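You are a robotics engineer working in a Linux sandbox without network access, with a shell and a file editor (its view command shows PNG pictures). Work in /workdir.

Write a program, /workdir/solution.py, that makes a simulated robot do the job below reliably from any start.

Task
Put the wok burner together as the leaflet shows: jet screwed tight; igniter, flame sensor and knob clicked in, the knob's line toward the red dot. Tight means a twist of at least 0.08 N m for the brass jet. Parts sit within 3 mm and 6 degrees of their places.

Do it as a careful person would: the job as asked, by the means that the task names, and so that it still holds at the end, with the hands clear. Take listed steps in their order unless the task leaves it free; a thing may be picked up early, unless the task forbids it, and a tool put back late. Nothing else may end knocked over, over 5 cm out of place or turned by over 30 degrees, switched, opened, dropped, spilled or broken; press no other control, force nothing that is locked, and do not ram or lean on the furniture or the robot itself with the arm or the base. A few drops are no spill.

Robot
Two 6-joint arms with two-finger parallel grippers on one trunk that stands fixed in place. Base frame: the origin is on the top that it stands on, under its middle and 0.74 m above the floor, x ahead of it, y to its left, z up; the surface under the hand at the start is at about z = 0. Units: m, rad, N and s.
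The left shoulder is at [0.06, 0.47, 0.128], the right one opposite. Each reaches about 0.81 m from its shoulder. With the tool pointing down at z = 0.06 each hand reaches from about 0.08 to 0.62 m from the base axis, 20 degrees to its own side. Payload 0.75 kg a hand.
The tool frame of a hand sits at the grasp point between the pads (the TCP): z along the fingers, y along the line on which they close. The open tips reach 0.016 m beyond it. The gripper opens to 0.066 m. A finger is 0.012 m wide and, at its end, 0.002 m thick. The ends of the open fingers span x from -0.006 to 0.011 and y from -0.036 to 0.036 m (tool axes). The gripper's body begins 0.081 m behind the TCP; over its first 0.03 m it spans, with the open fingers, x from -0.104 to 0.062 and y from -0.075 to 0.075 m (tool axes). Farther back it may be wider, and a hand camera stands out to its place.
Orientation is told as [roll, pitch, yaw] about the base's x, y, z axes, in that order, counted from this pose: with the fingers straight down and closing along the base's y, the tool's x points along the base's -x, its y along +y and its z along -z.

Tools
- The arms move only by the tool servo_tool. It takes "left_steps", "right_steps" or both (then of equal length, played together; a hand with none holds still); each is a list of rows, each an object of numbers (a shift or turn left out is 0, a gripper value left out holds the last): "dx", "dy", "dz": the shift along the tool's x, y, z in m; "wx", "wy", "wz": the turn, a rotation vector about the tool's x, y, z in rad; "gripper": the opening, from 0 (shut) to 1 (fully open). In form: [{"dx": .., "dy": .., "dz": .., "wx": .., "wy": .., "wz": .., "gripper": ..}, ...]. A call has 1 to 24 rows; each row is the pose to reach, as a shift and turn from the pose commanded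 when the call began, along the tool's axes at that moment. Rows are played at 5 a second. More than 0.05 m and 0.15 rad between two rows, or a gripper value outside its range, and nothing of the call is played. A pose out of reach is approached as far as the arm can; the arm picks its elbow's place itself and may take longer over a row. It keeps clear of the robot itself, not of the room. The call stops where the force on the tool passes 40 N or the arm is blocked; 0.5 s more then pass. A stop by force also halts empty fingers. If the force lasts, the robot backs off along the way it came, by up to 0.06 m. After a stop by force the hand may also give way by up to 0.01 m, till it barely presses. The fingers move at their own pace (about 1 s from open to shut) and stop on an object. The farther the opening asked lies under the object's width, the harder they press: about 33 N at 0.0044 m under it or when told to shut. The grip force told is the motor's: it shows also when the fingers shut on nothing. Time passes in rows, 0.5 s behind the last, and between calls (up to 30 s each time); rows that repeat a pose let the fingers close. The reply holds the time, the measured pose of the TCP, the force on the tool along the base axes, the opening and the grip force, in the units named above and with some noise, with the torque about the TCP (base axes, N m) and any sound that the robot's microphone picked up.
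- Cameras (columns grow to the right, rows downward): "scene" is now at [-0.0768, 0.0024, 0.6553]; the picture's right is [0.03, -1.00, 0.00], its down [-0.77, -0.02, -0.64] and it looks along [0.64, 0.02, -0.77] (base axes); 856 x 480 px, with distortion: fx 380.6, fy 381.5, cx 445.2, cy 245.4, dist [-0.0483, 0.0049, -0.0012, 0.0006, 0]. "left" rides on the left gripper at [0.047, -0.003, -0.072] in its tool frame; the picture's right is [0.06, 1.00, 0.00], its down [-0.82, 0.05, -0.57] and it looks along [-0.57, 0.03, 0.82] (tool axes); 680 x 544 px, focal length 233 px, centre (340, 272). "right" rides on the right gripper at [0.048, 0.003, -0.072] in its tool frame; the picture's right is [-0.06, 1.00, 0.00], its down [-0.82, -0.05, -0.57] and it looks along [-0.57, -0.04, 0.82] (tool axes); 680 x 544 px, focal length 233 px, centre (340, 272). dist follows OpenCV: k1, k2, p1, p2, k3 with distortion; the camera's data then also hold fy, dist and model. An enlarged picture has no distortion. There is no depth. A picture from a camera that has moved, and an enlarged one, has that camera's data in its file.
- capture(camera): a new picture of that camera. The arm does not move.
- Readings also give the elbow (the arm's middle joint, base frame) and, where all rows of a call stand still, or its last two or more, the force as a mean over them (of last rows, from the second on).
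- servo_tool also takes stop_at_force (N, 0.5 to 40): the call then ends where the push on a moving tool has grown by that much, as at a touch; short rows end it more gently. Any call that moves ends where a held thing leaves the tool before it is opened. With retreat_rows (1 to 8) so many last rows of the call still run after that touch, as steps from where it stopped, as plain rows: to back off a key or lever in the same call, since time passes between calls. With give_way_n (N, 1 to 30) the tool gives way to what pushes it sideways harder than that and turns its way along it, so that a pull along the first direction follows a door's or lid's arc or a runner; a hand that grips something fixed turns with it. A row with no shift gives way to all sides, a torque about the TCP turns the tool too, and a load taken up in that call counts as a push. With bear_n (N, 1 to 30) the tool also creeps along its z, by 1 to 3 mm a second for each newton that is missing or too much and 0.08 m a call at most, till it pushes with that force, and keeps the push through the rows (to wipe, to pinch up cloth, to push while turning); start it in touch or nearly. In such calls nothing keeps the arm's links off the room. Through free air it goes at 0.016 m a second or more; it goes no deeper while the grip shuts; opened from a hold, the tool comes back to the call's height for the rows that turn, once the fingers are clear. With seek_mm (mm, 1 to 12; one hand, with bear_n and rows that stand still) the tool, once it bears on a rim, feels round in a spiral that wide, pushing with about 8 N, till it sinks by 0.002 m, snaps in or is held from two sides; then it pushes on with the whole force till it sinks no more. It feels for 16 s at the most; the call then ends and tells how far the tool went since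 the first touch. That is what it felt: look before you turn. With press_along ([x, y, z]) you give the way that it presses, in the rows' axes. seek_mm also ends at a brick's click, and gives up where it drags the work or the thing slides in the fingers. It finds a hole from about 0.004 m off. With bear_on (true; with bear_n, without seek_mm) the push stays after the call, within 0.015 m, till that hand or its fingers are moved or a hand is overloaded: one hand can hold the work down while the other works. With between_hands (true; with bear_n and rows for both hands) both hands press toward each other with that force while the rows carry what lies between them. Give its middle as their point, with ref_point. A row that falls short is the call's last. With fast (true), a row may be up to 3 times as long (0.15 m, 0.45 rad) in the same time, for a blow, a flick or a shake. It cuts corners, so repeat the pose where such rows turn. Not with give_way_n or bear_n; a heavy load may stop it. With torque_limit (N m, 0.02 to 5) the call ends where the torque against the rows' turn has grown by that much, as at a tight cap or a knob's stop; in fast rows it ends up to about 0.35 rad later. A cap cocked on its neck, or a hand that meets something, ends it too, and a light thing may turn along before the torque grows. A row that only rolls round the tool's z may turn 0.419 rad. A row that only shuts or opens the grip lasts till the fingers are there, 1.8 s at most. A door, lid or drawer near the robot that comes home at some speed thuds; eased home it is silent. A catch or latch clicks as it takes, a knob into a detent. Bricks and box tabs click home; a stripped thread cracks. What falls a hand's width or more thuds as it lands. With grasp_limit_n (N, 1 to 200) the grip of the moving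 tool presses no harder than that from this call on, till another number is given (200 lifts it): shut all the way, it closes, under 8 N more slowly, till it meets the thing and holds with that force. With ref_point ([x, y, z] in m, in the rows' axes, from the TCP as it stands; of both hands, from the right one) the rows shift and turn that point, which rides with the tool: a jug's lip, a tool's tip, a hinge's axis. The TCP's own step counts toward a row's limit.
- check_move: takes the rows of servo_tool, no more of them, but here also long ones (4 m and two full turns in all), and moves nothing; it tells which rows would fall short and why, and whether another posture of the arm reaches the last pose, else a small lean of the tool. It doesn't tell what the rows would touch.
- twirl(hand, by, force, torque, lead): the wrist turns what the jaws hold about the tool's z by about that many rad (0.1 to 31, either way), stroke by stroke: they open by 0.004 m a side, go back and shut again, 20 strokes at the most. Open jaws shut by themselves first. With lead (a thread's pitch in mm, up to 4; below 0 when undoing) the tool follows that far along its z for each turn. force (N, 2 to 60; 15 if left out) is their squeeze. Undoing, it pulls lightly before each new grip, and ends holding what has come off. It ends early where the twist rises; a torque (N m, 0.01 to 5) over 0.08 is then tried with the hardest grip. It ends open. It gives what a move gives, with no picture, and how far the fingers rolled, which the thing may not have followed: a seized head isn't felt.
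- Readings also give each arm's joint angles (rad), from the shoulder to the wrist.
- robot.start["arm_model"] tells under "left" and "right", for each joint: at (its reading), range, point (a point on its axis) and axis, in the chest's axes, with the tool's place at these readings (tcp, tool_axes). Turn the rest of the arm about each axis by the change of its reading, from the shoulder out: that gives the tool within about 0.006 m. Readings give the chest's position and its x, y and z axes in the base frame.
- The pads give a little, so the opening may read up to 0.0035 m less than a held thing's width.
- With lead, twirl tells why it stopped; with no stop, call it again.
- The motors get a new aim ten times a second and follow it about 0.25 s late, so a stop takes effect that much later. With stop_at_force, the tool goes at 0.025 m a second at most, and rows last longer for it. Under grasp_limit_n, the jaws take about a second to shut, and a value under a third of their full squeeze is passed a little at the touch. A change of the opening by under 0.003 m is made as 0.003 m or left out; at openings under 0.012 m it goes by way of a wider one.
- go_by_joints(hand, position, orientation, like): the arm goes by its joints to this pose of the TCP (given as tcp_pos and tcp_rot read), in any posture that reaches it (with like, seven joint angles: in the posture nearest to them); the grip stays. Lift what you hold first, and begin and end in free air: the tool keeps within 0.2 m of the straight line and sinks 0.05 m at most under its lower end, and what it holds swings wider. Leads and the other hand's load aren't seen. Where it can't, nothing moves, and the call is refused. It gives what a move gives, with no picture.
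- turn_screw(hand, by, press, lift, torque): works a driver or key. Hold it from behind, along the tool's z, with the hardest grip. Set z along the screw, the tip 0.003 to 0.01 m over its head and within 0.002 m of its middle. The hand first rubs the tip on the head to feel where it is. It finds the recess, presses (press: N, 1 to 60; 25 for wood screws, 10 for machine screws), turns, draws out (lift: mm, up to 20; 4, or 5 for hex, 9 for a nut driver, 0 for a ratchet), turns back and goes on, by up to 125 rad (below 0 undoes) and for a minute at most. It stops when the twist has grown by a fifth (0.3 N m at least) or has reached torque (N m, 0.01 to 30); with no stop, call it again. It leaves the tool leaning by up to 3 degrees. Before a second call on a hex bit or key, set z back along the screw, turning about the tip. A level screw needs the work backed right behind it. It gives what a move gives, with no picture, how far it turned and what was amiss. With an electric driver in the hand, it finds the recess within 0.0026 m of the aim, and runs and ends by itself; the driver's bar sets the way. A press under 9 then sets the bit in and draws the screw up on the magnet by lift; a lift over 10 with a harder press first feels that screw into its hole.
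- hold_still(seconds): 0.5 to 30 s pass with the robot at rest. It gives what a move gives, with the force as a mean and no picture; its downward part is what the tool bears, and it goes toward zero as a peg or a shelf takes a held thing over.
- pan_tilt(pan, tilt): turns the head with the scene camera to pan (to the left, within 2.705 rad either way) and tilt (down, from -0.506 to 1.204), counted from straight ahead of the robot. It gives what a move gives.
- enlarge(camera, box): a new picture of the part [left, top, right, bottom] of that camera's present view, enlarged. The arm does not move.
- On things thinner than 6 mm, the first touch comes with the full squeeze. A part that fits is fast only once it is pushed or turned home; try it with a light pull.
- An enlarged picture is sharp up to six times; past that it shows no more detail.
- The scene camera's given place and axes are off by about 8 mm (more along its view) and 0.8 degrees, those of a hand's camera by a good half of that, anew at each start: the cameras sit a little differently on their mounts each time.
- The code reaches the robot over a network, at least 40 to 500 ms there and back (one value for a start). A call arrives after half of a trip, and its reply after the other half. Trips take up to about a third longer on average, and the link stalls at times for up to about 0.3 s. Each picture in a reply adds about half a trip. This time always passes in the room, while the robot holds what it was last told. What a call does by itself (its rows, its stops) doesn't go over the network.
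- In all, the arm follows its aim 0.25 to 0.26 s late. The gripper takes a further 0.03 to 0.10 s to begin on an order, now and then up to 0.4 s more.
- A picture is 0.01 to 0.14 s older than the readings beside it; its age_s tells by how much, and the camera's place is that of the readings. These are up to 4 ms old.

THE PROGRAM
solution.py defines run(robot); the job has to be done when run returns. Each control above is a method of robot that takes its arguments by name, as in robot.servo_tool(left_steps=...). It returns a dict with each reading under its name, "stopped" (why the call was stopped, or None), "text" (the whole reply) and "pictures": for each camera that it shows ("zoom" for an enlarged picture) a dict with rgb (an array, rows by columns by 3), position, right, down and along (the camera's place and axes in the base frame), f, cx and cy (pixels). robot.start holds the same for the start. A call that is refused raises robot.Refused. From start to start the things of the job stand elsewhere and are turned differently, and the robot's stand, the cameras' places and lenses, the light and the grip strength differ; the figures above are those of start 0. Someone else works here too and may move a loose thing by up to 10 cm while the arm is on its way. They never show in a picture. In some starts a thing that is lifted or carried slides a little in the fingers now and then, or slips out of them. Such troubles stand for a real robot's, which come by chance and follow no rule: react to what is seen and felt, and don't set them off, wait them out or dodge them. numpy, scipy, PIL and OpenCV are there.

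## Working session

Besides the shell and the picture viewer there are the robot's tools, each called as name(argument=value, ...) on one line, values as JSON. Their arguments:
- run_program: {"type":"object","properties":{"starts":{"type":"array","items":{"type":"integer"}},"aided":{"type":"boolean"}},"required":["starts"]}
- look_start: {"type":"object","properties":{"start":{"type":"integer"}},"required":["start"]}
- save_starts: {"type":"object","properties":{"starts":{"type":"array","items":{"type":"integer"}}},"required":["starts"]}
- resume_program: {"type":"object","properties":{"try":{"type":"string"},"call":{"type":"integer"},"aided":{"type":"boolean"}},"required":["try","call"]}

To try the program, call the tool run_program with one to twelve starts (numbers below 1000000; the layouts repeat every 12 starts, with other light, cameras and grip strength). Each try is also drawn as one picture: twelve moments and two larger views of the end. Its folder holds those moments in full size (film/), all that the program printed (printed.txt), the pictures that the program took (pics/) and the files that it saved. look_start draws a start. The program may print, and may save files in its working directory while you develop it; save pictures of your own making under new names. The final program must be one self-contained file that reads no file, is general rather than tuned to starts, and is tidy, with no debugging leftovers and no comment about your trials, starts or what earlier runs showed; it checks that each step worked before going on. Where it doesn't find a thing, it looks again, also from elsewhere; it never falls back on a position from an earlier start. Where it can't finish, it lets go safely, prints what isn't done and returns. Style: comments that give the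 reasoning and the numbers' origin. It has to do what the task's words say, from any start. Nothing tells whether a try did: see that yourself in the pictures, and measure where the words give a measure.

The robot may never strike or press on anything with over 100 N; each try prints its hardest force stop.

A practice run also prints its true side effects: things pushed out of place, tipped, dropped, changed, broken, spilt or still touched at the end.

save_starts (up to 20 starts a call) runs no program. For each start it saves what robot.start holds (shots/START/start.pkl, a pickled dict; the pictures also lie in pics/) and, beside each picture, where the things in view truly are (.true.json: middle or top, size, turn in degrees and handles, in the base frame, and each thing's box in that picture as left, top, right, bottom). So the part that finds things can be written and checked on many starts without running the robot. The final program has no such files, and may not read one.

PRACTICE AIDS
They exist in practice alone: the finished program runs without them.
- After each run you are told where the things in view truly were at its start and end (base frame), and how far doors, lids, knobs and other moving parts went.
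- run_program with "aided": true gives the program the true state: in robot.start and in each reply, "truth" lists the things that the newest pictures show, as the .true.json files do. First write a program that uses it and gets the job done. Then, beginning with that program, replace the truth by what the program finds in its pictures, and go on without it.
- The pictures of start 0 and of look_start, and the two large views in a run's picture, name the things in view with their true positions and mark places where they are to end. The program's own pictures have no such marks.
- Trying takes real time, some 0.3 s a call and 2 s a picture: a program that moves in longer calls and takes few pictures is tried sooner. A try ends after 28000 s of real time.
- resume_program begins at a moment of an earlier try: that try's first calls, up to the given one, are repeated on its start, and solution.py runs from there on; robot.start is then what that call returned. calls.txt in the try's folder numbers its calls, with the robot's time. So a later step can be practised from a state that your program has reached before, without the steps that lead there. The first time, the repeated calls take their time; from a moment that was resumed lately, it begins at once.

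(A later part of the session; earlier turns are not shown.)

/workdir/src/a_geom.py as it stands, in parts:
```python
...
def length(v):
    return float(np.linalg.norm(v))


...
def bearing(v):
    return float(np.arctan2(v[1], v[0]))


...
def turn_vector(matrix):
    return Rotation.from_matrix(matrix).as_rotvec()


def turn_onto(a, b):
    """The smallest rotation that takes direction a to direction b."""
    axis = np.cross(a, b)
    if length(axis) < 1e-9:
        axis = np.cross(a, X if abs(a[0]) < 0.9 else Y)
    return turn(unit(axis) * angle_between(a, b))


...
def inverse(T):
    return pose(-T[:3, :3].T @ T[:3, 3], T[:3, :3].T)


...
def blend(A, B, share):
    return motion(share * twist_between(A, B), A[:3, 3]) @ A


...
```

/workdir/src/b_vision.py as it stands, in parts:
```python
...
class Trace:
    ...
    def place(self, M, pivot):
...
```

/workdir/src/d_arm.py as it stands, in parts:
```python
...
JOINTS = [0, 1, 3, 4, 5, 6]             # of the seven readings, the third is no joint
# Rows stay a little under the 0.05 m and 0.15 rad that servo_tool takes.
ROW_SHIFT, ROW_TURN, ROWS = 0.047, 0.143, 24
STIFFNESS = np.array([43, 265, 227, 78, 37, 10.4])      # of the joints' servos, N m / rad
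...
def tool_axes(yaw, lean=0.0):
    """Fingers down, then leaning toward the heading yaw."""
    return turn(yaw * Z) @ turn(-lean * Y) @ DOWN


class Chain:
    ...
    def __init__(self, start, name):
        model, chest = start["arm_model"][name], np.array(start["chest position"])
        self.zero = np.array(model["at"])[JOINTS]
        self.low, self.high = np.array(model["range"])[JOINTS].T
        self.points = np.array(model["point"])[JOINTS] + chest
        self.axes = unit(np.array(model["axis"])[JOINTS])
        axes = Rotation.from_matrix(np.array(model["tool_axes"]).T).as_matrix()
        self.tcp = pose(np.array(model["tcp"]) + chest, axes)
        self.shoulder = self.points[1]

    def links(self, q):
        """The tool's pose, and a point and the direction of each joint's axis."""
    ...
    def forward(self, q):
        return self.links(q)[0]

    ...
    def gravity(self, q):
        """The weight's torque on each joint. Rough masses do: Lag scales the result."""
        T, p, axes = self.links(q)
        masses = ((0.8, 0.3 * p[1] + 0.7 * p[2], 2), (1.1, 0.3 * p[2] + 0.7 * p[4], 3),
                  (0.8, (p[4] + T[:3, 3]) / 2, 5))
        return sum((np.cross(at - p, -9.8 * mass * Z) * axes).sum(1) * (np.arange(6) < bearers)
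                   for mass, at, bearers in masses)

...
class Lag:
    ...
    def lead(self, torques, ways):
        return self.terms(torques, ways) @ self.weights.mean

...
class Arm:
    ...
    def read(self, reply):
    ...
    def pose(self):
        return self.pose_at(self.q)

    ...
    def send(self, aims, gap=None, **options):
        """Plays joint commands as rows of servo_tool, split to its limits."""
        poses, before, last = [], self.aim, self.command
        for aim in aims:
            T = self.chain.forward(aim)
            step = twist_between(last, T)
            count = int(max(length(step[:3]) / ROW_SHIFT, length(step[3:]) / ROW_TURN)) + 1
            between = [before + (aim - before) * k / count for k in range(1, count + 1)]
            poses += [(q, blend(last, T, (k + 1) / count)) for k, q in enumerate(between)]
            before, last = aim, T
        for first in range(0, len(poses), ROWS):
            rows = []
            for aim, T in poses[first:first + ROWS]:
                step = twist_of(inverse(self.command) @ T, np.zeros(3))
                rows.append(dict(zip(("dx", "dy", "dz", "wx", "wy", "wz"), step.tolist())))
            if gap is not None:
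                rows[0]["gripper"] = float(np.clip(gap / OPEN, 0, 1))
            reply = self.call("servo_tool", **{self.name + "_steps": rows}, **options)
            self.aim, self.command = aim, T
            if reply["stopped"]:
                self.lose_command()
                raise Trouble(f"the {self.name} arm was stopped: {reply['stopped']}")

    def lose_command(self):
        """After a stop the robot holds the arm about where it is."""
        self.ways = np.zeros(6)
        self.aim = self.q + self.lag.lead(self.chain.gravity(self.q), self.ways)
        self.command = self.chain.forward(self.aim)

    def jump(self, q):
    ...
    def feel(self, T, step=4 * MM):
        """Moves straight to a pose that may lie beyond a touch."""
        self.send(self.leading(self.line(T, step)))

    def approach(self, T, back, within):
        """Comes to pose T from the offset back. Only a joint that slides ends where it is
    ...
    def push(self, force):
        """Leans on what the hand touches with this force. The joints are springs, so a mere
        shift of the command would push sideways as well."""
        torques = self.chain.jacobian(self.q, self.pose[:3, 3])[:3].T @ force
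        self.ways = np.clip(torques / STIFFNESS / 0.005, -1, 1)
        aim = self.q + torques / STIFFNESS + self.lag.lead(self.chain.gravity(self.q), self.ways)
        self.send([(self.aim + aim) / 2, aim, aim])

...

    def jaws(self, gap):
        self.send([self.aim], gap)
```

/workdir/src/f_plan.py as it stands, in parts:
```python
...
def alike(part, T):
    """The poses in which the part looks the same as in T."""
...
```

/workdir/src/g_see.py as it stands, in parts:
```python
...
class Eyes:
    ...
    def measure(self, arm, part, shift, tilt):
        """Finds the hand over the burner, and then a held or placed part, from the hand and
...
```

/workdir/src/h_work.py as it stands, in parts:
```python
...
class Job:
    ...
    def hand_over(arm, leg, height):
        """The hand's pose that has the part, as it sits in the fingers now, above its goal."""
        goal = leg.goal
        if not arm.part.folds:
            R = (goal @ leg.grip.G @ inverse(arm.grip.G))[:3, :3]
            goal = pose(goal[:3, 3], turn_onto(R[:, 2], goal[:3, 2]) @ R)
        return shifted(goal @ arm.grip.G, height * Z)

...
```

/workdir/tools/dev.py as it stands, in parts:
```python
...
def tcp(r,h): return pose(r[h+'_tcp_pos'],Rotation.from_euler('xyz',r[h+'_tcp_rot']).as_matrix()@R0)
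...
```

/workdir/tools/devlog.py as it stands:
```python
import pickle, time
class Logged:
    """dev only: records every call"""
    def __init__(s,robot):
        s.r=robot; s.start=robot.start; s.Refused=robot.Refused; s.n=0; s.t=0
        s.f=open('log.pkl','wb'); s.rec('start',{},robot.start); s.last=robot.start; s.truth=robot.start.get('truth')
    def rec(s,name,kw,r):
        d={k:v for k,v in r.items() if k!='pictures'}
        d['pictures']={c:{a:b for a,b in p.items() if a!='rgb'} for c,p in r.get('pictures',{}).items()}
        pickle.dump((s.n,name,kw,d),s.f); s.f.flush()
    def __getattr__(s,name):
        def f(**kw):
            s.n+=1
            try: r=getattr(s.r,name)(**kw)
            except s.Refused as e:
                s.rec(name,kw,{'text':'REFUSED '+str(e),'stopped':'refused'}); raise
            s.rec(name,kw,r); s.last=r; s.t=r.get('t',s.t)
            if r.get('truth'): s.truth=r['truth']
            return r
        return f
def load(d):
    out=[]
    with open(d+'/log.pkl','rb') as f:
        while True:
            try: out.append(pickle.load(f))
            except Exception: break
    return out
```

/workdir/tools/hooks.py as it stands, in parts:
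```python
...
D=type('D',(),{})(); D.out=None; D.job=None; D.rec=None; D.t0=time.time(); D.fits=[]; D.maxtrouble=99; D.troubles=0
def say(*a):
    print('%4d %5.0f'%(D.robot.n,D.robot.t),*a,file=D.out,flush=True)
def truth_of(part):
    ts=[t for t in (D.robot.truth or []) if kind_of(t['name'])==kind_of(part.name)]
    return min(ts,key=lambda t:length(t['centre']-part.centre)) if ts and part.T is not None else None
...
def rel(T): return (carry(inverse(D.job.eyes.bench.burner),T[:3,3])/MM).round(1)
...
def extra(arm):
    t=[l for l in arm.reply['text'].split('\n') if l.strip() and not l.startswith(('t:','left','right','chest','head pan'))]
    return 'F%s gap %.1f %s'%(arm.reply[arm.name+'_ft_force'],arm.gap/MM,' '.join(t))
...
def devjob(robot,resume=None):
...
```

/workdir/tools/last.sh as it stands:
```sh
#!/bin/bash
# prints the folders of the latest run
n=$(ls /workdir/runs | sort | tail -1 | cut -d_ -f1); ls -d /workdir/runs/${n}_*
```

```bash
cd /workdir && python3 - <<'E'
import re
s=open('src/d_arm.py').read()
s=s.replace('''        """After a stop the robot holds the arm about where it is."""
        self.ways = np.zeros(6)
        self.aim = self.q + self.lag.lead(self.chain.gravity(self.q), self.ways)
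        self.command = self.chain.forward(self.aim)
''','''        """After a stop the robot takes the measured pose as its command."""
        self.aim, self.command, self.ways = self.q.copy(), self.chain.forward(self.q), np.zeros(6)
''')
s=s.replace('''            count = int(max(length(step[:3]) / ROW_SHIFT, length(step[3:]) / ROW_TURN)) + 1
            between = [before + (aim - before) * k / count for k in range(1, count + 1)]
            poses += [(q, blend(last, T, (k + 1) / count)) for k, q in enumerate(between)]
''','''            limit = ROW_TURN if (aim - before)[:5].any() else ROW_ROLL
            count = int(max(length(step[:3]) / ROW_SHIFT, length(step[3:]) / limit)) + 1
            between = [before + (aim - before) * k / count for k in range(1, count + 1)]
            poses += [(q, blend(last, T, (k + 1) / count)) for k, q in enumerate(between)]
''')
s=s.replace('''# Rows stay a little under the 0.05 m and 0.15 rad that servo_tool takes.
ROW_SHIFT, ROW_TURN, ROWS = 0.047, 0.143, 24''','''# Rows stay a little under the 0.05 m, 0.15 rad and 0.419 rad of roll that servo_tool takes.
ROW_SHIFT, ROW_TURN, ROW_ROLL, ROWS = 0.047, 0.143, 0.41, 24''')
s=s.rstrip()+'''

    def roll(self, angle, **options):
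        """Turns the last joint alone to that angle."""
        goal = np.r_[self.aim[:5], angle]
        count = int(abs(angle - self.aim[5]) / (0.98 * ROW_ROLL)) + 2
        self.send([*np.linspace(self.aim, goal, count)[1:], goal], **options)
'''
s=s.replace('''    def jaws(self, gap):
        self.send([self.aim], gap)''','''    def jaws(self, gap, force=200):
        self.send([self.aim], gap, grasp_limit_n=force)''')
s=s.replace('''        self.tcp = pose(np.array(model["tcp"]) + chest, axes)
''','''        self.tcp = pose(np.array(model["tcp"]) + chest, axes)
        # The model's rounding aside, the last joint turns exactly about the tool's z.
        self.points[5], self.axes[5] = self.tcp[:3, 3], axes[:, 2]
''')
open('src/d_arm.py','w').write(s)
E
cat > solution.py <<'E'
exec(open('/workdir/tools/dev.py').read()); exec(open('/workdir/tools/hooks.py').read())
def run(robot):
    job=self=devjob(robot,('012_start120',63)); D.maxtrouble=0
    arm=job.arms[0]; part=arm.part
    seat=job.bench.burner@part.seats[0]
    goal=min(alike(part,seat),key=lambda T:length(turn_vector((T@inverse(part.T))[:3,:3])))
    leg=D.leg=Leg(arm,arm.grip,None,goal,True)
    arm.feel(self.hand_over(arm, leg, -1 * MM), 3 * MM)
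    def tell(w):
        r=arm.reply; say(w,'q6 %.3f lag %.1f'%(arm.q[5],1000*(arm.aim[5]-arm.q[5])),'tq',r[arm.name+'_torque'],'gf',r[arm.name+'_gripper_force'],rel(arm.pose@pose(-3*MM*X)),extra(arm))
    arm.push(0*Z); tell('start')
    arm.jaws(.025); arm.part=None
    H=pose(seat[:3,3]+5*MM*Z,tool_axes(bearing(-arm.pose[:3,0])))@pose(3*MM*X)
    arm.approach(H,5*MM*Z,(.5*MM,.5*MM,MM))
    part.T=self.bench.burner@place(0,0,6)
    def look():
        self.eyes.measure(arm,part,MM,2*DEG); say(truth_of(part))
    for k in range(6):
        arm.roll(-2.4); tell('back'); look()
        arm.jaws(0,12); tell('shut')
        for i in range(4):
            arm.roll(arm.aim[5]+1.2); tell('turn')
            if abs(arm.reply[arm.name+'_torque'][2])>.15: break
        else:
            arm.jaws(.025); continue
        break
    for f in (8,12,16,22,200):
        arm.jaws(.025); arm.roll(0); look(); arm.jaws(0,f); tell('shut')
        for i in range(4): arm.roll(arm.aim[5]+.15); tell('turn')
    arm.jaws(.025); look()
E
```

```text
(no output)
```

resume_program(try="012_start120", call=63, aided=true)

```text
start 120: the program crashed; ended at 134 s after 14 calls; force stops 0; side effects: none; picture: runs/013_start120/film.png
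truly, at the start (base frame, m): grey mixing tube middle [0.274, 0.262, 0.017], turned -40.0 degrees; grey burner head middle [0.428, 0.256, 0.016], turned -93.0 degrees; large brass flame ring middle [0.423, 0.433, 0.01], turned 141.0 degrees; black cover ring middle [0.249, 0.425, 0.01], turned 109.0 degrees; small brass crown middle [0.303, -0.154, 0.013], turned -93.0 degrees; black centre disc middle [0.299, -0.239, 0.011], turned -93.0 degrees; black pan support arm middle [0.433, -0.15, 0.043], turned -3.0 degrees; black pan support arm middle [0.431, -0.21, 0.043], turned -3.0 degrees; black pan support arm middle [0.428, -0.27, 0.043], turned -3.0 degrees; black pan support arm middle [0.425, -0.33, 0.043], turned -3.0 degrees; green bezel middle [0.3, -0.329, 0.014], turned -93.0 degrees; brass jet middle [0.201, -0.178, 0.012], turned -89.0 degrees; white igniter middle [0.247, -0.155, 0.01], turned -96.0 degrees; copper flame sensor middle [0.18, -0.39, 0.002], turned -96.0 degrees; black control knob middle [0.135, -0.27, 0.003], turned 133.0 degrees; steel burner base middle [0.347, 0.044, 0.036], turned -93.0 degrees
truly, at the end (base frame, m): grey mixing tube middle [0.274, 0.262, 0.017], turned -40.0 degrees; grey burner head middle [0.428, 0.255, 0.016], turned -93.0 degrees; large brass flame ring middle [0.423, 0.433, 0.01], turned 141.0 degrees; black cover ring middle [0.249, 0.425, 0.01], turned 109.0 degrees; small brass crown middle [0.303, -0.154, 0.013], turned -93.0 degrees; black centre disc middle [0.299, -0.239, 0.011], turned -93.0 degrees; black pan support arm middle [0.434, -0.15, 0.043], turned -3.0 degrees; black pan support arm middle [0.431, -0.21, 0.043], turned -3.0 degrees; black pan support arm middle [0.428, -0.27,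 0.043], turned -3.0 degrees; black pan support arm middle [0.425, -0.33, 0.043], turned -3.0 degrees; green bezel middle [0.3, -0.329, 0.014], turned -93.0 degrees; brass jet middle [0.363, 0.039, 0.064], turned 1.0 degrees; white igniter middle [0.248, -0.156, 0.01], turned -69.0 degrees; copper flame sensor middle [0.18, -0.391, 0.001], turned -87.0 degrees; black control knob middle [0.135, -0.27, 0.003], turned 133.0 degrees; steel burner base middle [0.351, 0.04, 0.036], turned -93.0 degrees
Traceback (most recent call last):
  File "solution.py", line 22, in run
    arm.roll(arm.aim[5]+1.2); tell('turn')
    ~~~~~~~~^^^^^^^^^^^^^^^^
  File "/workdir/src/d_arm.py", line 369, in roll
    self.send([*np.linspace(self.aim, goal, count)[1:], goal], **options)
    ~~~~~~~~~^^^^^^^^^^^^^^^^^^^^^^^^^^^^^^^^^^^^^^^^^^^^^^^^^^^^^^^^^^^^
  File "/workdir/src/d_arm.py", line 280, in send
    raise Trouble(f"the {self.name} arm was stopped: {reply['stopped']}")
<run_path>.Trouble: the left arm was stopped: stopped in row 4 (left hand): the held thing left the tool; the commanded pose is now the measured one
```

```bash
cd /workdir && cut -c1-230 $(tools/last.sh)/out.txt | grep -v "seen_at\|find_hand\|find_head\|jaws"
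```

```text
   2   116 feel left miss [ 0.1 -1.8  3.8  0.4  0.  26.9] F[-0.6, 2.1, 9.7] gap 16.6   (0.0s) 
   3   118 push 0 [ 1.   1.5 12.4] F[-1.3, 4.0, 1.4] gap 16.6   (0.0s) 
   3   118 start q6 1.129 lag -465.6 tq [-0.27, -0.09, -0.03] gf 26.0 [ 3.9  0.7 12.3] F[-1.3, 4.0, 1.4] gap 16.6 
   8   127 approach left miss [ 2.8 -0.7  0.6  0.5 -6.2 58.5] F[0.7, -4.3, 5.4] gap 25.0   (0.0s) 
   9   129 back q6 3.030 lag -5430.0 tq [-0.14, 0.08, -0.46] gf 2.3 [ 3.  12.   9.6] F[-13.6, 16.4, 11.1] gap 25.6 
  12   129 measure left jet at [ 0.1 -0.   6.6] tilt 0.6 yaw 0.0 ERR [-3.4  3.4  0.1] tilt 1/0 0.65/761 0.71/614 0.79/224 (0.3s) 
  12   129 {'name': 'brass jet', 'centre': [0.363, 0.04, 0.064], 'size': [0.018, 0.018, 0.017], 'yaw': -10.0, 'tilt': 0, 'foot_top_z': [0.056, 0.073]}
  13   132 shut q6 3.046 lag -5446.0 tq [-0.02, 0.19, -0.29] gf 9.6 [-5.1 10.   8.7] F[-12.8, 11.8, 11.8] gap 14.4 
```

```bash
cd /workdir && python3 - <<'E'
exec(open('tools/dev.py').read())
L=load('runs/012_start120'); M=load('runs/013_start120')
print(L[63][3]['text']); print(M[0][3]['text'])
for k in (1,2,3):
    r=M[k][2]['left_steps']; print(len(r), {a:round(b,4) for a,b in r[-1].items()}, M[k][3]['left_joint angles'])
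E
head -70 runs/013_start120/calls.txt | tail -12
```

```text
t: 107.8
left_tcp_pos: [0.3654, 0.0465, 0.0834]
left_tcp_rot: [0.023, 0.04, -0.255]
left_ft_force: [2.6, -4.2, 3.4]
left_torque: [0.29, 0.1, 0.03]
left_width: 0.0166
left_gripper_force: 25.9
left_joint angles: [0.942, 0.677, 0.0, 1.033, 0.009, 1.478, 0.686]
left_elbow: [0.1982, 0.2799, 0.325]
right_tcp_pos: [0.2503, -0.5474, 0.3433]
right_tcp_rot: [-0.025, 0.021, -0.014]
right_ft_force: [6.2, -2.1, 5.4]
right_torque: [-0.08, -0.2, -0.01]
right_width: 0.0298
right_gripper_force: 0.1
right_joint angles: [-0.356, -0.422, 0.0, 1.593, -0.033, 1.983, -0.358]
right_elbow: [-0.0041, -0.446, 0.4259]
left joints allow a turn about the tool's z of: [3.665, -2.269]
chest position: [-0.0002, -0.0001, 0.1281]
chest axes: [[1.0, 0.0, 0.0], [0.0, 1.0, 0.0], [0.0, 0.0, 1.0]]
head pan, tilt: [-0.002, 0.951]
t: 107.8
left_tcp_pos: [0.3654, 0.0465, 0.0838]
left_tcp_rot: [0.023, 0.04, -0.255]
left_ft_force: [1.7, -3.0, 5.3]
left_torque: [0.3, 0.11, 0.04]
left_width: 0.0166
left_gripper_force: 26.4
left_joint angles: [0.942, 0.677, 0.0, 1.033, 0.009, 1.478, 0.686]
left_elbow: [0.198, 0.2799, 0.325]
right_tcp_pos: [0.2503, -0.5475, 0.3432]
right_tcp_rot: [-0.024, 0.021, -0.014]
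right_ft_force: [6.9, -1.8, 6.3]
right_torque: [-0.12, -0.19, -0.03]
right_width: 0.0298
right_gripper_force: 0.1
right_joint angles: [-0.356, -0.422, 0.0, 1.593, -0.033, 1.983, -0.358]
right_elbow: [-0.0041, -0.446, 0.4258]
left joints allow a turn about the tool's z of: [3.665, -2.269]
chest position: [-0.0002, -0.0001, 0.1281]
chest axes: [[1.0, 0.0, 0.0], [0.0, 1.0, 0.0], [0.0, 0.0, 1.0]]
head pan, tilt: [-0.002, 0.951]
24 {'dx': -0.0005, 'dy': 0.0, 'dz': 0.0083, 'wx': -0.0001, 'wy': -0.0005, 'wz': -0.0953} [0.939, 0.681, 0.0, 1.049, 0.012, 1.459, 0.787]
9 {'dx': -0.0002, 'dy': 0.0001, 'dz': 0.0029, 'wx': 0.0007, 'wy': 0.0003, 'wz': 0.1181} [0.939, 0.682, 0.0, 1.049, 0.014, 1.457, 0.663]
5 {'dx': -0.0006, 'dy': -0.0019, 'dz': -0.0178, 'wx': 0.021, 'wy': -0.0164, 'wz': -0.4705} [0.937, 0.681, 0.0, 1.051, 0.012, 1.459, 1.129]
59 101.0 s enlarge
60 102.9 s servo_tool
61 104.5 s servo_tool
62 106.2 s servo_tool
63 107.8 s servo_tool
64 113.4 s servo_tool
65 115.8 s servo_tool
66 117.5 s servo_tool
67 118.5 s servo_tool
68 120.9 s servo_tool
69 122.8 s servo_tool
70 124.6 s servo_tool
```

```bash
cd /workdir && python3 - <<'E'
s=open('src/d_arm.py').read()
s=s.replace('''        self.points[5], self.axes[5] = self.tcp[:3, 3], axes[:, 2]
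''','''        self.handedness = np.sign(self.axes[5] @ axes[:, 2])
        self.points[5], self.axes[5] = self.tcp[:3, 3], self.handedness * axes[:, 2]
''')
s=s.replace('''        """Turns the last joint alone to that angle."""
        goal = np.r_[self.aim[:5], angle]
        count = int(abs(angle - self.aim[5]) / (0.98 * ROW_ROLL)) + 2
''','''        """Turns the last joint alone, to that angle about the tool's z."""
        goal = np.r_[self.aim[:5], self.chain.handedness * angle]
        count = int(abs(goal - self.aim).max() / ROW_ROLL) + 2
''')
open('src/d_arm.py','w').write(s)
s=open('solution.py').read()
s=s.replace('arm.roll(arm.aim[5]+','arm.roll(arm.chain.handedness*arm.aim[5]+')
s=s.replace("leg=D.leg=","goal=pose(seat[:3,3],turn_onto(part.T[:3,2],Z)@part.T[:3,:3]); leg=D.leg=")
open('solution.py','w').write(s)
E
```

```text
(no output)
```

resume_program(try="012_start120", call=63, aided=true)

```text
start 120: the program ran to its end; ended at 241 s after 120 calls; force stops 0; side effects: ring body is still touched; picture: runs/014_start120/film.png
truly, at the start (base frame, m): grey mixing tube middle [0.274, 0.262, 0.017], turned -40.0 degrees; grey burner head middle [0.428, 0.256, 0.016], turned -93.0 degrees; large brass flame ring middle [0.423, 0.433, 0.01], turned 141.0 degrees; black cover ring middle [0.249, 0.425, 0.01], turned 109.0 degrees; small brass crown middle [0.303, -0.154, 0.013], turned -93.0 degrees; black centre disc middle [0.299, -0.239, 0.011], turned -93.0 degrees; black pan support arm middle [0.433, -0.15, 0.043], turned -3.0 degrees; black pan support arm middle [0.431, -0.21, 0.043], turned -3.0 degrees; black pan support arm middle [0.428, -0.27, 0.043], turned -3.0 degrees; black pan support arm middle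 [0.425, -0.33, 0.043], turned -3.0 degrees; green bezel middle [0.3, -0.329, 0.014], turned -93.0 degrees; brass jet middle [0.201, -0.178, 0.012], turned -89.0 degrees; white igniter middle [0.247, -0.155, 0.01], turned -96.0 degrees; copper flame sensor middle [0.18, -0.39, 0.002], turned -96.0 degrees; black control knob middle [0.135, -0.27, 0.003], turned 133.0 degrees; steel burner base middle [0.347, 0.044, 0.036], turned -93.0 degrees
truly, at the end (base frame, m): grey mixing tube middle [0.274, 0.262, 0.017], turned -40.0 degrees; grey burner head middle [0.428, 0.256, 0.016], turned -93.0 degrees; large brass flame ring middle [0.423, 0.433, 0.01], turned 141.0 degrees; black cover ring middle [0.249, 0.425, 0.01], turned 109.0 degrees; small brass crown middle [0.303, -0.154, 0.013], turned -93.0 degrees; black centre disc middle [0.299, -0.239, 0.011], turned -93.0 degrees; black pan support arm middle [0.434, -0.15, 0.043], turned -3.0 degrees; black pan support arm middle [0.431, -0.21, 0.043], turned -3.0 degrees; black pan support arm middle [0.428, -0.27, 0.043], turned -3.0 degrees; black pan support arm middle [0.425, -0.33, 0.043], turned -3.0 degrees; green bezel middle [0.3, -0.329, 0.014], turned -93.0 degrees; brass jet middle [0.359, 0.045, 0.061], turned 4.0 degrees; white igniter middle [0.248, -0.156, 0.01], turned -69.0 degrees; copper flame sensor middle [0.18, -0.391, 0.001], turned -87.0 degrees; black control knob middle [0.135, -0.27, 0.003], turned 133.0 degrees; steel burner base middle [0.347, 0.046, 0.036], turned -92.0 degrees
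```

```bash
cd /workdir && cut -c1-230 $(tools/last.sh)/out.txt | grep -v "seen_at\|find_hand\|find_head\|jaws"
```

```text
   1   110 feel left miss [ 0.3  0.1  3.6  0.3  0.  -0. ] F[4.0, -6.4, 13.4] gap 16.6   (0.0s) 
   2   111 push 0 [ 0.4 -0.  12.4] F[-6.7, 9.2, -6.4] gap 16.6   (0.0s) 
   2   111 start q6 0.688 lag 0.4 tq [-0.28, -0.21, 0.01] gf 26.1 [ 3.3 -0.8 12.3] F[-6.7, 9.2, -6.4] gap 16.6 
   6   117 approach left miss [-0.2 -0.4  0.6 -0.3  0.1  0.2] F[1.9, -3.7, 4.7] gap 24.8   (0.0s) 
   7   119 back q6 2.396 lag 4.0 tq [0.13, 0.18, -0.01] gf 0.2 [ 0.1 -1.5  7.9] F[1.2, -2.0, 4.7] gap 24.8 
  10   119 measure left jet at [0.  0.1 6.7] tilt 0.2 yaw -0.0 ERR [-0.4 -0.6  0.2] tilt 0/0 0.63/846 0.68/768 0.81/224 (0.3s) 
  10   119 {'name': 'brass jet', 'centre': [0.36, 0.044, 0.064], 'size': [0.018, 0.018, 0.017], 'yaw': 3.0, 'tilt': 0, 'foot_top_z': [0.056, 0.073]}
  11   121 shut q6 2.405 lag -5.0 tq [0.22, 0.2, 0.04] gf 10.7 [-0.6 -1.8  7.4] F[4.0, -6.7, 8.4] gap 16.9 
  12   122 turn q6 1.206 lag -6.0 tq [-0.2, -0.18, 0.04] gf 9.9 [-1.6 -0.2  7.4] F[-5.2, 4.4, 3.1] gap 16.9 
  13   124 turn q6 0.009 lag -9.0 tq [0.24, 0.24, 0.09] gf 10.3 [-0.8  1.1  7.3] F[1.9, -3.4, 6.3] gap 16.9 
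  14   125 turn q6 -1.190 lag -10.0 tq [0.23, 0.15, 0.02] gf 9.9 [1.2 0.9 6.8] F[0.3, -1.4, 2.0] gap 16.9 
  15   127 turn q6 -2.393 lag -7.0 tq [0.16, 0.01, 0.02] gf 10.0 [ 1.4 -0.9  6.8] F[-5.1, 4.2, 0.3] gap 16.9 
  17   131 back q6 2.386 lag 14.0 tq [0.12, -0.06, -0.15] gf 0.1 [-0.5  0.7  5.6] F[-4.0, 4.2, 4.0] gap 23.7 
  20   131 measure left jet at [-0.1 -0.1  6.1] tilt 0.5 yaw -0.0 ERR [-0.5 -0.7 -0.4] tilt 0/0 0.63/805 0.69/750 0.80/224 (0.3s) 
  20   131 {'name': 'brass jet', 'centre': [0.36, 0.044, 0.064], 'size': [0.018, 0.018, 0.017], 'yaw': 91.0, 'tilt': 0, 'foot_top_z': [0.055, 0.072]}
  21   133 shut q6 2.400 lag 0.0 tq [-0.2, -0.19, -0.03] gf 10.0 [-0.6  0.1  5.4] F[-5.7, 6.7, 0.4] gap 16.9 
  22   135 turn q6 1.203 lag -3.0 tq [0.27, 0.05, 0.0] gf 10.3 [0.5 0.2 5.2] F[-2.4, 0.9, -0.2] gap 16.9 
  23   136 turn q6 0.007 lag -7.0 tq [-0.01, -0.06, 0.05] gf 10.8 [ 0.6 -0.5  5.4] F[-4.2, 3.9, -0.6] gap 16.9 
  24   138 turn q6 -1.194 lag -6.0 tq [-0.21, -0.13, 0.07] gf 9.8 [ 0.1 -1.1  5. ] F[-1.2, -1.5, 0.4] gap 16.9 
  25   139 turn q6 -2.389 lag -11.0 tq [-0.3, -0.12, 0.06] gf 10.4 [-0.4 -0.9  4.8] F[-2.7, 3.1, 2.5] gap 16.9 
  27   144 back q6 2.389 lag 11.0 tq [0.32, 0.11, -0.1] gf 0.1 [-0.9  1.4  5.5] F[-2.6, 2.8, 6.3] gap 23.4 
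  30   144 measure left jet at [-0.1  0.2  5.2] tilt 0.2 yaw -0.0 ERR [ 0.5 -0.4 -0.3] tilt 0/0 0.62/787 0.67/763 0.80/224 (0.3s) 
  30   144 {'name': 'brass jet', 'centre': [0.359, 0.044, 0.063], 'size': [0.018, 0.018, 0.017], 'yaw': -179.0, 'tilt': 0, 'foot_top_z': [0.054, 0.071]}
  31   146 shut q6 2.396 lag 4.0 tq [0.32, 0.08, -0.07] gf 10.5 [-0.6 -1.1  5.3] F[1.4, -2.3, 4.6] gap 16.9 
  32   147 turn q6 1.208 lag -8.0 tq [-0.01, -0.06, 0.02] gf 10.3 [-0.8 -0.2  5.1] F[-1.2, 0.7, 1.3] gap 16.9 
  33   148 turn q6 0.007 lag -7.0 tq [0.2, 0.21, 0.05] gf 9.9 [-0.   0.3  5. ] F[0.2, -1.2, 1.7] gap 16.9 
  34   150 turn q6 -1.192 lag -8.0 tq [0.08, 0.22, 0.06] gf 9.5 [ 0.7 -0.2  4.8] F[-0.5, -1.0, 2.8] gap 16.9 
  35   151 turn q6 -2.393 lag -7.0 tq [-0.11, -0.05, 0.04] gf 9.8 [ 0.6 -1.1  4.6] F[-6.7, 8.8, -1.2] gap 16.9 
  37   156 back q6 2.393 lag 7.0 tq [0.21, 0.24, -0.17] gf 0.0 [-0.6  0.7  5.2] F[-2.1, 2.7, 4.1] gap 22.9 
  40   156 measure left jet at [-0.1 -0.1  4.2] tilt 0.2 yaw -0.0 ERR [ 0.5 -1.8 -0.3] tilt 0/0 0.58/792 0.68/777 0.79/224 (0.3s) 
  40   156 {'name': 'brass jet', 'centre': [0.359, 0.045, 0.062], 'size': [0.018, 0.018, 0.017], 'yaw': -89.0, 'tilt': 0, 'foot_top_z': [0.054, 0.071]}
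  41   158 shut q6 2.400 lag 0.0 tq [0.35, 0.04, -0.06] gf 9.4 [-0.5 -1.   5.2] F[0.6, -3.2, 4.2] gap 16.9 
  42   160 turn q6 1.204 lag -4.0 tq [0.08, 0.04, 0.02] gf 9.9 [-0.7 -0.1  5. ] F[-0.5, -0.7, 5.2] gap 16.9 
  43   161 turn q6 0.007 lag -7.0 tq [0.27, 0.04, 0.01] gf 9.9 [0.  0.4 4.8] F[-3.3, 3.4, 0.6] gap 16.9 
  44   162 turn q6 -1.192 lag -8.0 tq [0.05, 0.18, 0.09] gf 10.5 [ 0.7 -0.3  4.5] F[0.3, -1.6, 2.0] gap 16.9 
  45   164 turn q6 -2.386 lag -14.0 tq [0.21, 0.15, 0.13] gf 10.7 [ 1.7 -1.3  4.5] F[0.3, -2.1, 1.8] gap 17.3 
  47   168 back q6 2.391 lag 9.0 tq [0.22, 0.1, -0.12] gf 0.1 [-0.5  0.6  5.1] F[1.6, -3.8, 10.9] gap 22.9 
  50   168 measure left jet at [0.1 0.  3.6] tilt 0.2 yaw 0.0 ERR [ 0.6 -1.6  0.1] tilt 0/0 0.62/796 0.68/774 0.80/225 (0.3s) 
  50   168 {'name': 'brass jet', 'centre': [0.359, 0.045, 0.061], 'size': [0.018, 0.018, 0.017], 'yaw': 13.0, 'tilt': 0, 'foot_top_z': [0.053, 0.07]}
  51   170 shut q6 2.400 lag 0.0 tq [0.33, 0.07, -0.04] gf 10.2 [-0.5 -0.6  5.3] F[-3.7, 3.7, 0.8] gap 17.3 
  52   172 turn q6 1.208 lag -8.0 tq [0.17, 0.21, 0.06] gf 10.6 [-0.3  0.1  5.2] F[-3.6, 4.8, 1.9] gap 17.4 
  53   174 turn q6 0.007 lag -7.0 tq [-0.08, -0.1, 0.08] gf 12.5 [ 0.6 -0.2  5.4] F[-6.0, 6.0, 0.2] gap 17.1 
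  54   175 turn q6 -1.189 lag -11.0 tq [0.01, -0.11, 0.09] gf 10.6 [ 0.3 -0.4  4.7] F[-5.5, 5.7, 1.9] gap 17.1 
  55   176 turn q6 -2.384 lag -16.0 tq [0.19, 0.11, 0.09] gf 10.2 [ 2.3 -0.9  4.6] F[-4.2, 4.6, -0.2] gap 17.1 
  57   181 back q6 2.393 lag 7.0 tq [-0.12, 0.0, -0.09] gf 0.1 [-0.3  0.6  5.4] F[-5.3, 7.7, 2.7] gap 22.9 
  60   181 measure left jet at [0.  0.1 3.7] tilt 0.2 yaw -0.0 ERR [ 0.6 -1.6  0.2] tilt 0/0 0.62/800 0.69/776 0.80/225 (0.3s) 
  60   181 {'name': 'brass jet', 'centre': [0.359, 0.045, 0.061], 'size': [0.018, 0.018, 0.017], 'yaw': 8.0, 'tilt': 0, 'foot_top_z': [0.053, 0.07]}
  61   183 shut q6 2.402 lag -2.0 tq [0.28, 0.07, 0.03] gf 9.9 [-0.4 -0.7  5.1] F[-4.0, 4.5, 2.2] gap 16.9 
  62   184 turn q6 1.211 lag -11.0 tq [-0.22, -0.2, 0.13] gf 11.0 [-1.9 -0.5  4.8] F[-9.8, 9.9, 0.0] gap 17.1 
  63   186 turn q6 0.009 lag -9.0 tq [0.05, 0.13, 0.09] gf 10.5 [0.1 0.6 4.8] F[-5.0, 5.9, 0.0] gap 17.4 
  64   187 turn q6 -1.194 lag -6.0 tq [-0.25, -0.13, 0.04] gf 10.3 [ 0.4 -0.6  4.7] F[-8.8, 9.1, 0.1] gap 17.1 
  65   189 turn q6 -2.386 lag -14.0 tq [0.23, 0.07, 0.09] gf 10.4 [ 1.5 -0.9  4.6] F[-2.8, 2.5, 0.0] gap 16.9 
  71   197 measure left jet at [ 0.3 -0.2  3.3] tilt 0.4 yaw 0.0 ERR [ 0.8 -1.9 -0.2] tilt 0/0 0.68/895 0.68/851 0.78/238 (0.3s) 
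  71   197 {'name': 'brass jet', 'centre': [0.359, 0.045, 0.061], 'size': [0.018, 0.018, 0.017], 'yaw': 4.0, 'tilt': 0, 'foot_top_z': [0.053, 0.07]}
  72   199 shut q6 0.003 lag -3.0 tq [-0.31, -0.08, 0.07] gf 7.0 [ 1.1 -1.2  5.5] F[-1.6, 1.7, 1.4] gap 17.5 
  73   200 turn q6 -0.145 lag -5.0 tq [-0.27, -0.23, 0.03] gf 7.4 [ 0.3 -0.3  5.6] F[-8.1, 10.0, 0.1] gap 17.3 
  74   201 turn q6 -0.291 lag -9.0 tq [0.04, -0.06, 0.07] gf 6.9 [ 0.8 -1.1  5.8] F[-2.2, 0.6, 1.2] gap 17.3 
  75   202 turn q6 -0.440 lag -10.0 tq [-0.12, -0.08, 0.07] gf 7.5 [ 0.6 -1.3  5.8] F[-5.1, 4.0, 0.9] gap 17.5 
  76   203 turn q6 -0.588 lag -12.0 tq [-0.32, -0.1, 0.08] gf 7.7 [ 0.4 -1.2  5.6] F[-6.1, 6.7, 0.0] gap 17.4 
  81   206 measure left jet at [ 0.2 -0.2  3.4] tilt 0.3 yaw 0.0 ERR [ 0.7 -1.8 -0.1] tilt 0/0 0.68/898 0.69/861 0.79/238 (0.3s) 
  81   206 {'name': 'brass jet', 'centre': [0.359, 0.045, 0.061], 'size': [0.018, 0.018, 0.017], 'yaw': 4.0, 'tilt': 0, 'foot_top_z': [0.053, 0.07]}
  82   208 shut q6 0.002 lag -2.0 tq [-0.23, -0.03, 0.01] gf 10.3 [ 1.3 -1.5  5.7] F[-0.4, -0.8, 1.8] gap 17.3 
  83   210 turn q6 -0.141 lag -9.0 tq [-0.32, -0.1, 0.09] gf 11.8 [ 0.5 -0.8  5.7] F[-8.4, 11.1, 0.5] gap 16.9 
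  84   211 turn q6 -0.286 lag -14.0 tq [-0.04, -0.15, 0.17] gf 12.2 [ 0.6 -1.1  5.6] F[-4.1, 1.8, 0.2] gap 16.9 
  85   212 turn q6 -0.440 lag -10.0 tq [-0.13, -0.19, 0.13] gf 12.7 [ 0.4 -1.3  5.6] F[-4.3, 3.9, 0.2] gap 17.3 
  86   213 turn q6 -0.590 lag -10.0 tq [-0.04, -0.07, 0.04] gf 12.6 [ 0.2 -1.6  5.6] F[-0.6, -2.0, 2.6] gap 17.3 
  91   215 measure left jet at [ 0.2 -0.2  3.3] tilt 0.4 yaw 0.0 ERR [ 0.7 -1.8 -0.2] tilt 0/0 0.68/890 0.69/863 0.78/238 (0.3s) 
  91   215 {'name': 'brass jet', 'centre': [0.359, 0.045, 0.061], 'size': [0.018, 0.018, 0.017], 'yaw': 4.0, 'tilt': 0, 'foot_top_z': [0.053, 0.07]}
  92   217 shut q6 0.002 lag -2.0 tq [-0.3, -0.1, 0.05] gf 15.2 [ 1.5 -1.6  5.6] F[-1.2, 1.1, 1.0] gap 17.3 
  93   218 turn q6 -0.147 lag -3.0 tq [-0.25, -0.21, 0.02] gf 14.4 [ 0.7 -1.   5.4] F[-7.6, 9.3, -0.1] gap 16.9 
  94   219 turn q6 -0.284 lag -16.0 tq [-0.22, -0.18, 0.18] gf 14.3 [ 0.6 -1.1  5.4] F[-5.4, 5.5, -1.4] gap 16.9 
  95   220 turn q6 -0.435 lag -15.0 tq [-0.3, -0.1, 0.13] gf 15.3 [ 0.4 -1.   5.4] F[-5.8, 5.2, -0.3] gap 17.3 
  96   222 turn q6 -0.588 lag -12.0 tq [-0.32, -0.15, 0.09] gf 15.2 [ 0.4 -1.3  5.2] F[-6.2, 6.1, 0.8] gap 17.1 
 101   224 measure left jet at [ 0.2 -0.2  3.3] tilt 0.3 yaw 0.0 ERR [ 0.7 -1.9 -0.2] tilt 0/0 0.67/889 0.68/862 0.76/237 (0.3s) 
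 101   224 {'name': 'brass jet', 'centre': [0.359, 0.045, 0.061], 'size': [0.018, 0.018, 0.017], 'yaw': 4.0, 'tilt': 0, 'foot_top_z': [0.053, 0.07]}
 102   226 shut q6 0.002 lag -2.0 tq [-0.28, -0.13, -0.08] gf 19.7 [ 1.2 -1.4  5.5] F[-1.6, 1.1, 1.1] gap 16.9 
 103   227 turn q6 -0.138 lag -12.0 tq [0.01, 0.03, 0.1] gf 19.3 [ 1.  -1.6  5.6] F[-0.2, -1.7, 2.5] gap 16.8 
 104   228 turn q6 -0.281 lag -19.0 tq [-0.02, -0.02, 0.16] gf 18.9 [ 0.8 -1.6  5.5] F[-2.1, 1.4, 2.1] gap 16.8 
 105   229 turn q6 -0.435 lag -15.0 tq [-0.09, -0.14, 0.15] gf 18.7 [ 0.7 -1.8  5.5] F[-3.9, 2.6, -0.7] gap 16.9 
 106   230 turn q6 -0.585 lag -15.0 tq [-0.13, -0.18, 0.08] gf 19.4 [ 0.3 -2.   5.4] F[-3.5, 2.7, 1.4] gap 16.9 
 111   232 measure left jet at [ 0.2 -0.2  3.4] tilt 0.3 yaw 0.0 ERR [ 0.7 -1.8 -0.1] tilt 0/0 0.68/893 0.68/862 0.79/238 (0.3s) 
 111   232 {'name': 'brass jet', 'centre': [0.359, 0.045, 0.061], 'size': [0.018, 0.018, 0.017], 'yaw': 4.0, 'tilt': 0, 'foot_top_z': [0.053, 0.07]}
 112   234 shut q6 0.002 lag -2.0 tq [-0.26, -0.08, -0.05] gf 25.6 [ 1.3 -1.5  5.6] F[-1.4, 1.1, 1.1] gap 16.9 
 113   236 turn q6 -0.138 lag -12.0 tq [-0.28, -0.12, 0.07] gf 25.9 [ 0.6 -0.9  5.7] F[-6.4, 7.8, -1.0] gap 16.6 
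 114   237 turn q6 -0.281 lag -19.0 tq [-0.07, -0.11, 0.23] gf 26.3 [ 0.6 -1.5  5.7] F[-4.5, 2.4, 1.5] gap 16.6 
 115   238 turn q6 -0.433 lag -17.0 tq [-0.13, -0.12, 0.24] gf 25.6 [ 0.6 -1.7  5.6] F[-4.9, 3.3, 0.4] gap 16.9 
 116   239 turn q6 -0.586 lag -14.0 tq [-0.15, -0.17, 0.12] gf 26.2 [ 0.4 -1.9  5.6] F[-4.4, 4.0, 0.6] gap 16.9 
 120   240 measure left jet at [ 0.1 -0.2  3.4] tilt 0.3 yaw 0.0 ERR [ 0.6 -1.9 -0.1] tilt 0/0 0.68/811 0.68/641 0.80/224 (0.3s) 
 120   240 {'name': 'brass jet', 'centre': [0.359, 0.045, 0.061], 'size': [0.018, 0.018, 0.017], 'yaw': 4.0, 'tilt': 0, 'foot_top_z': [0.053, 0.07]}
```

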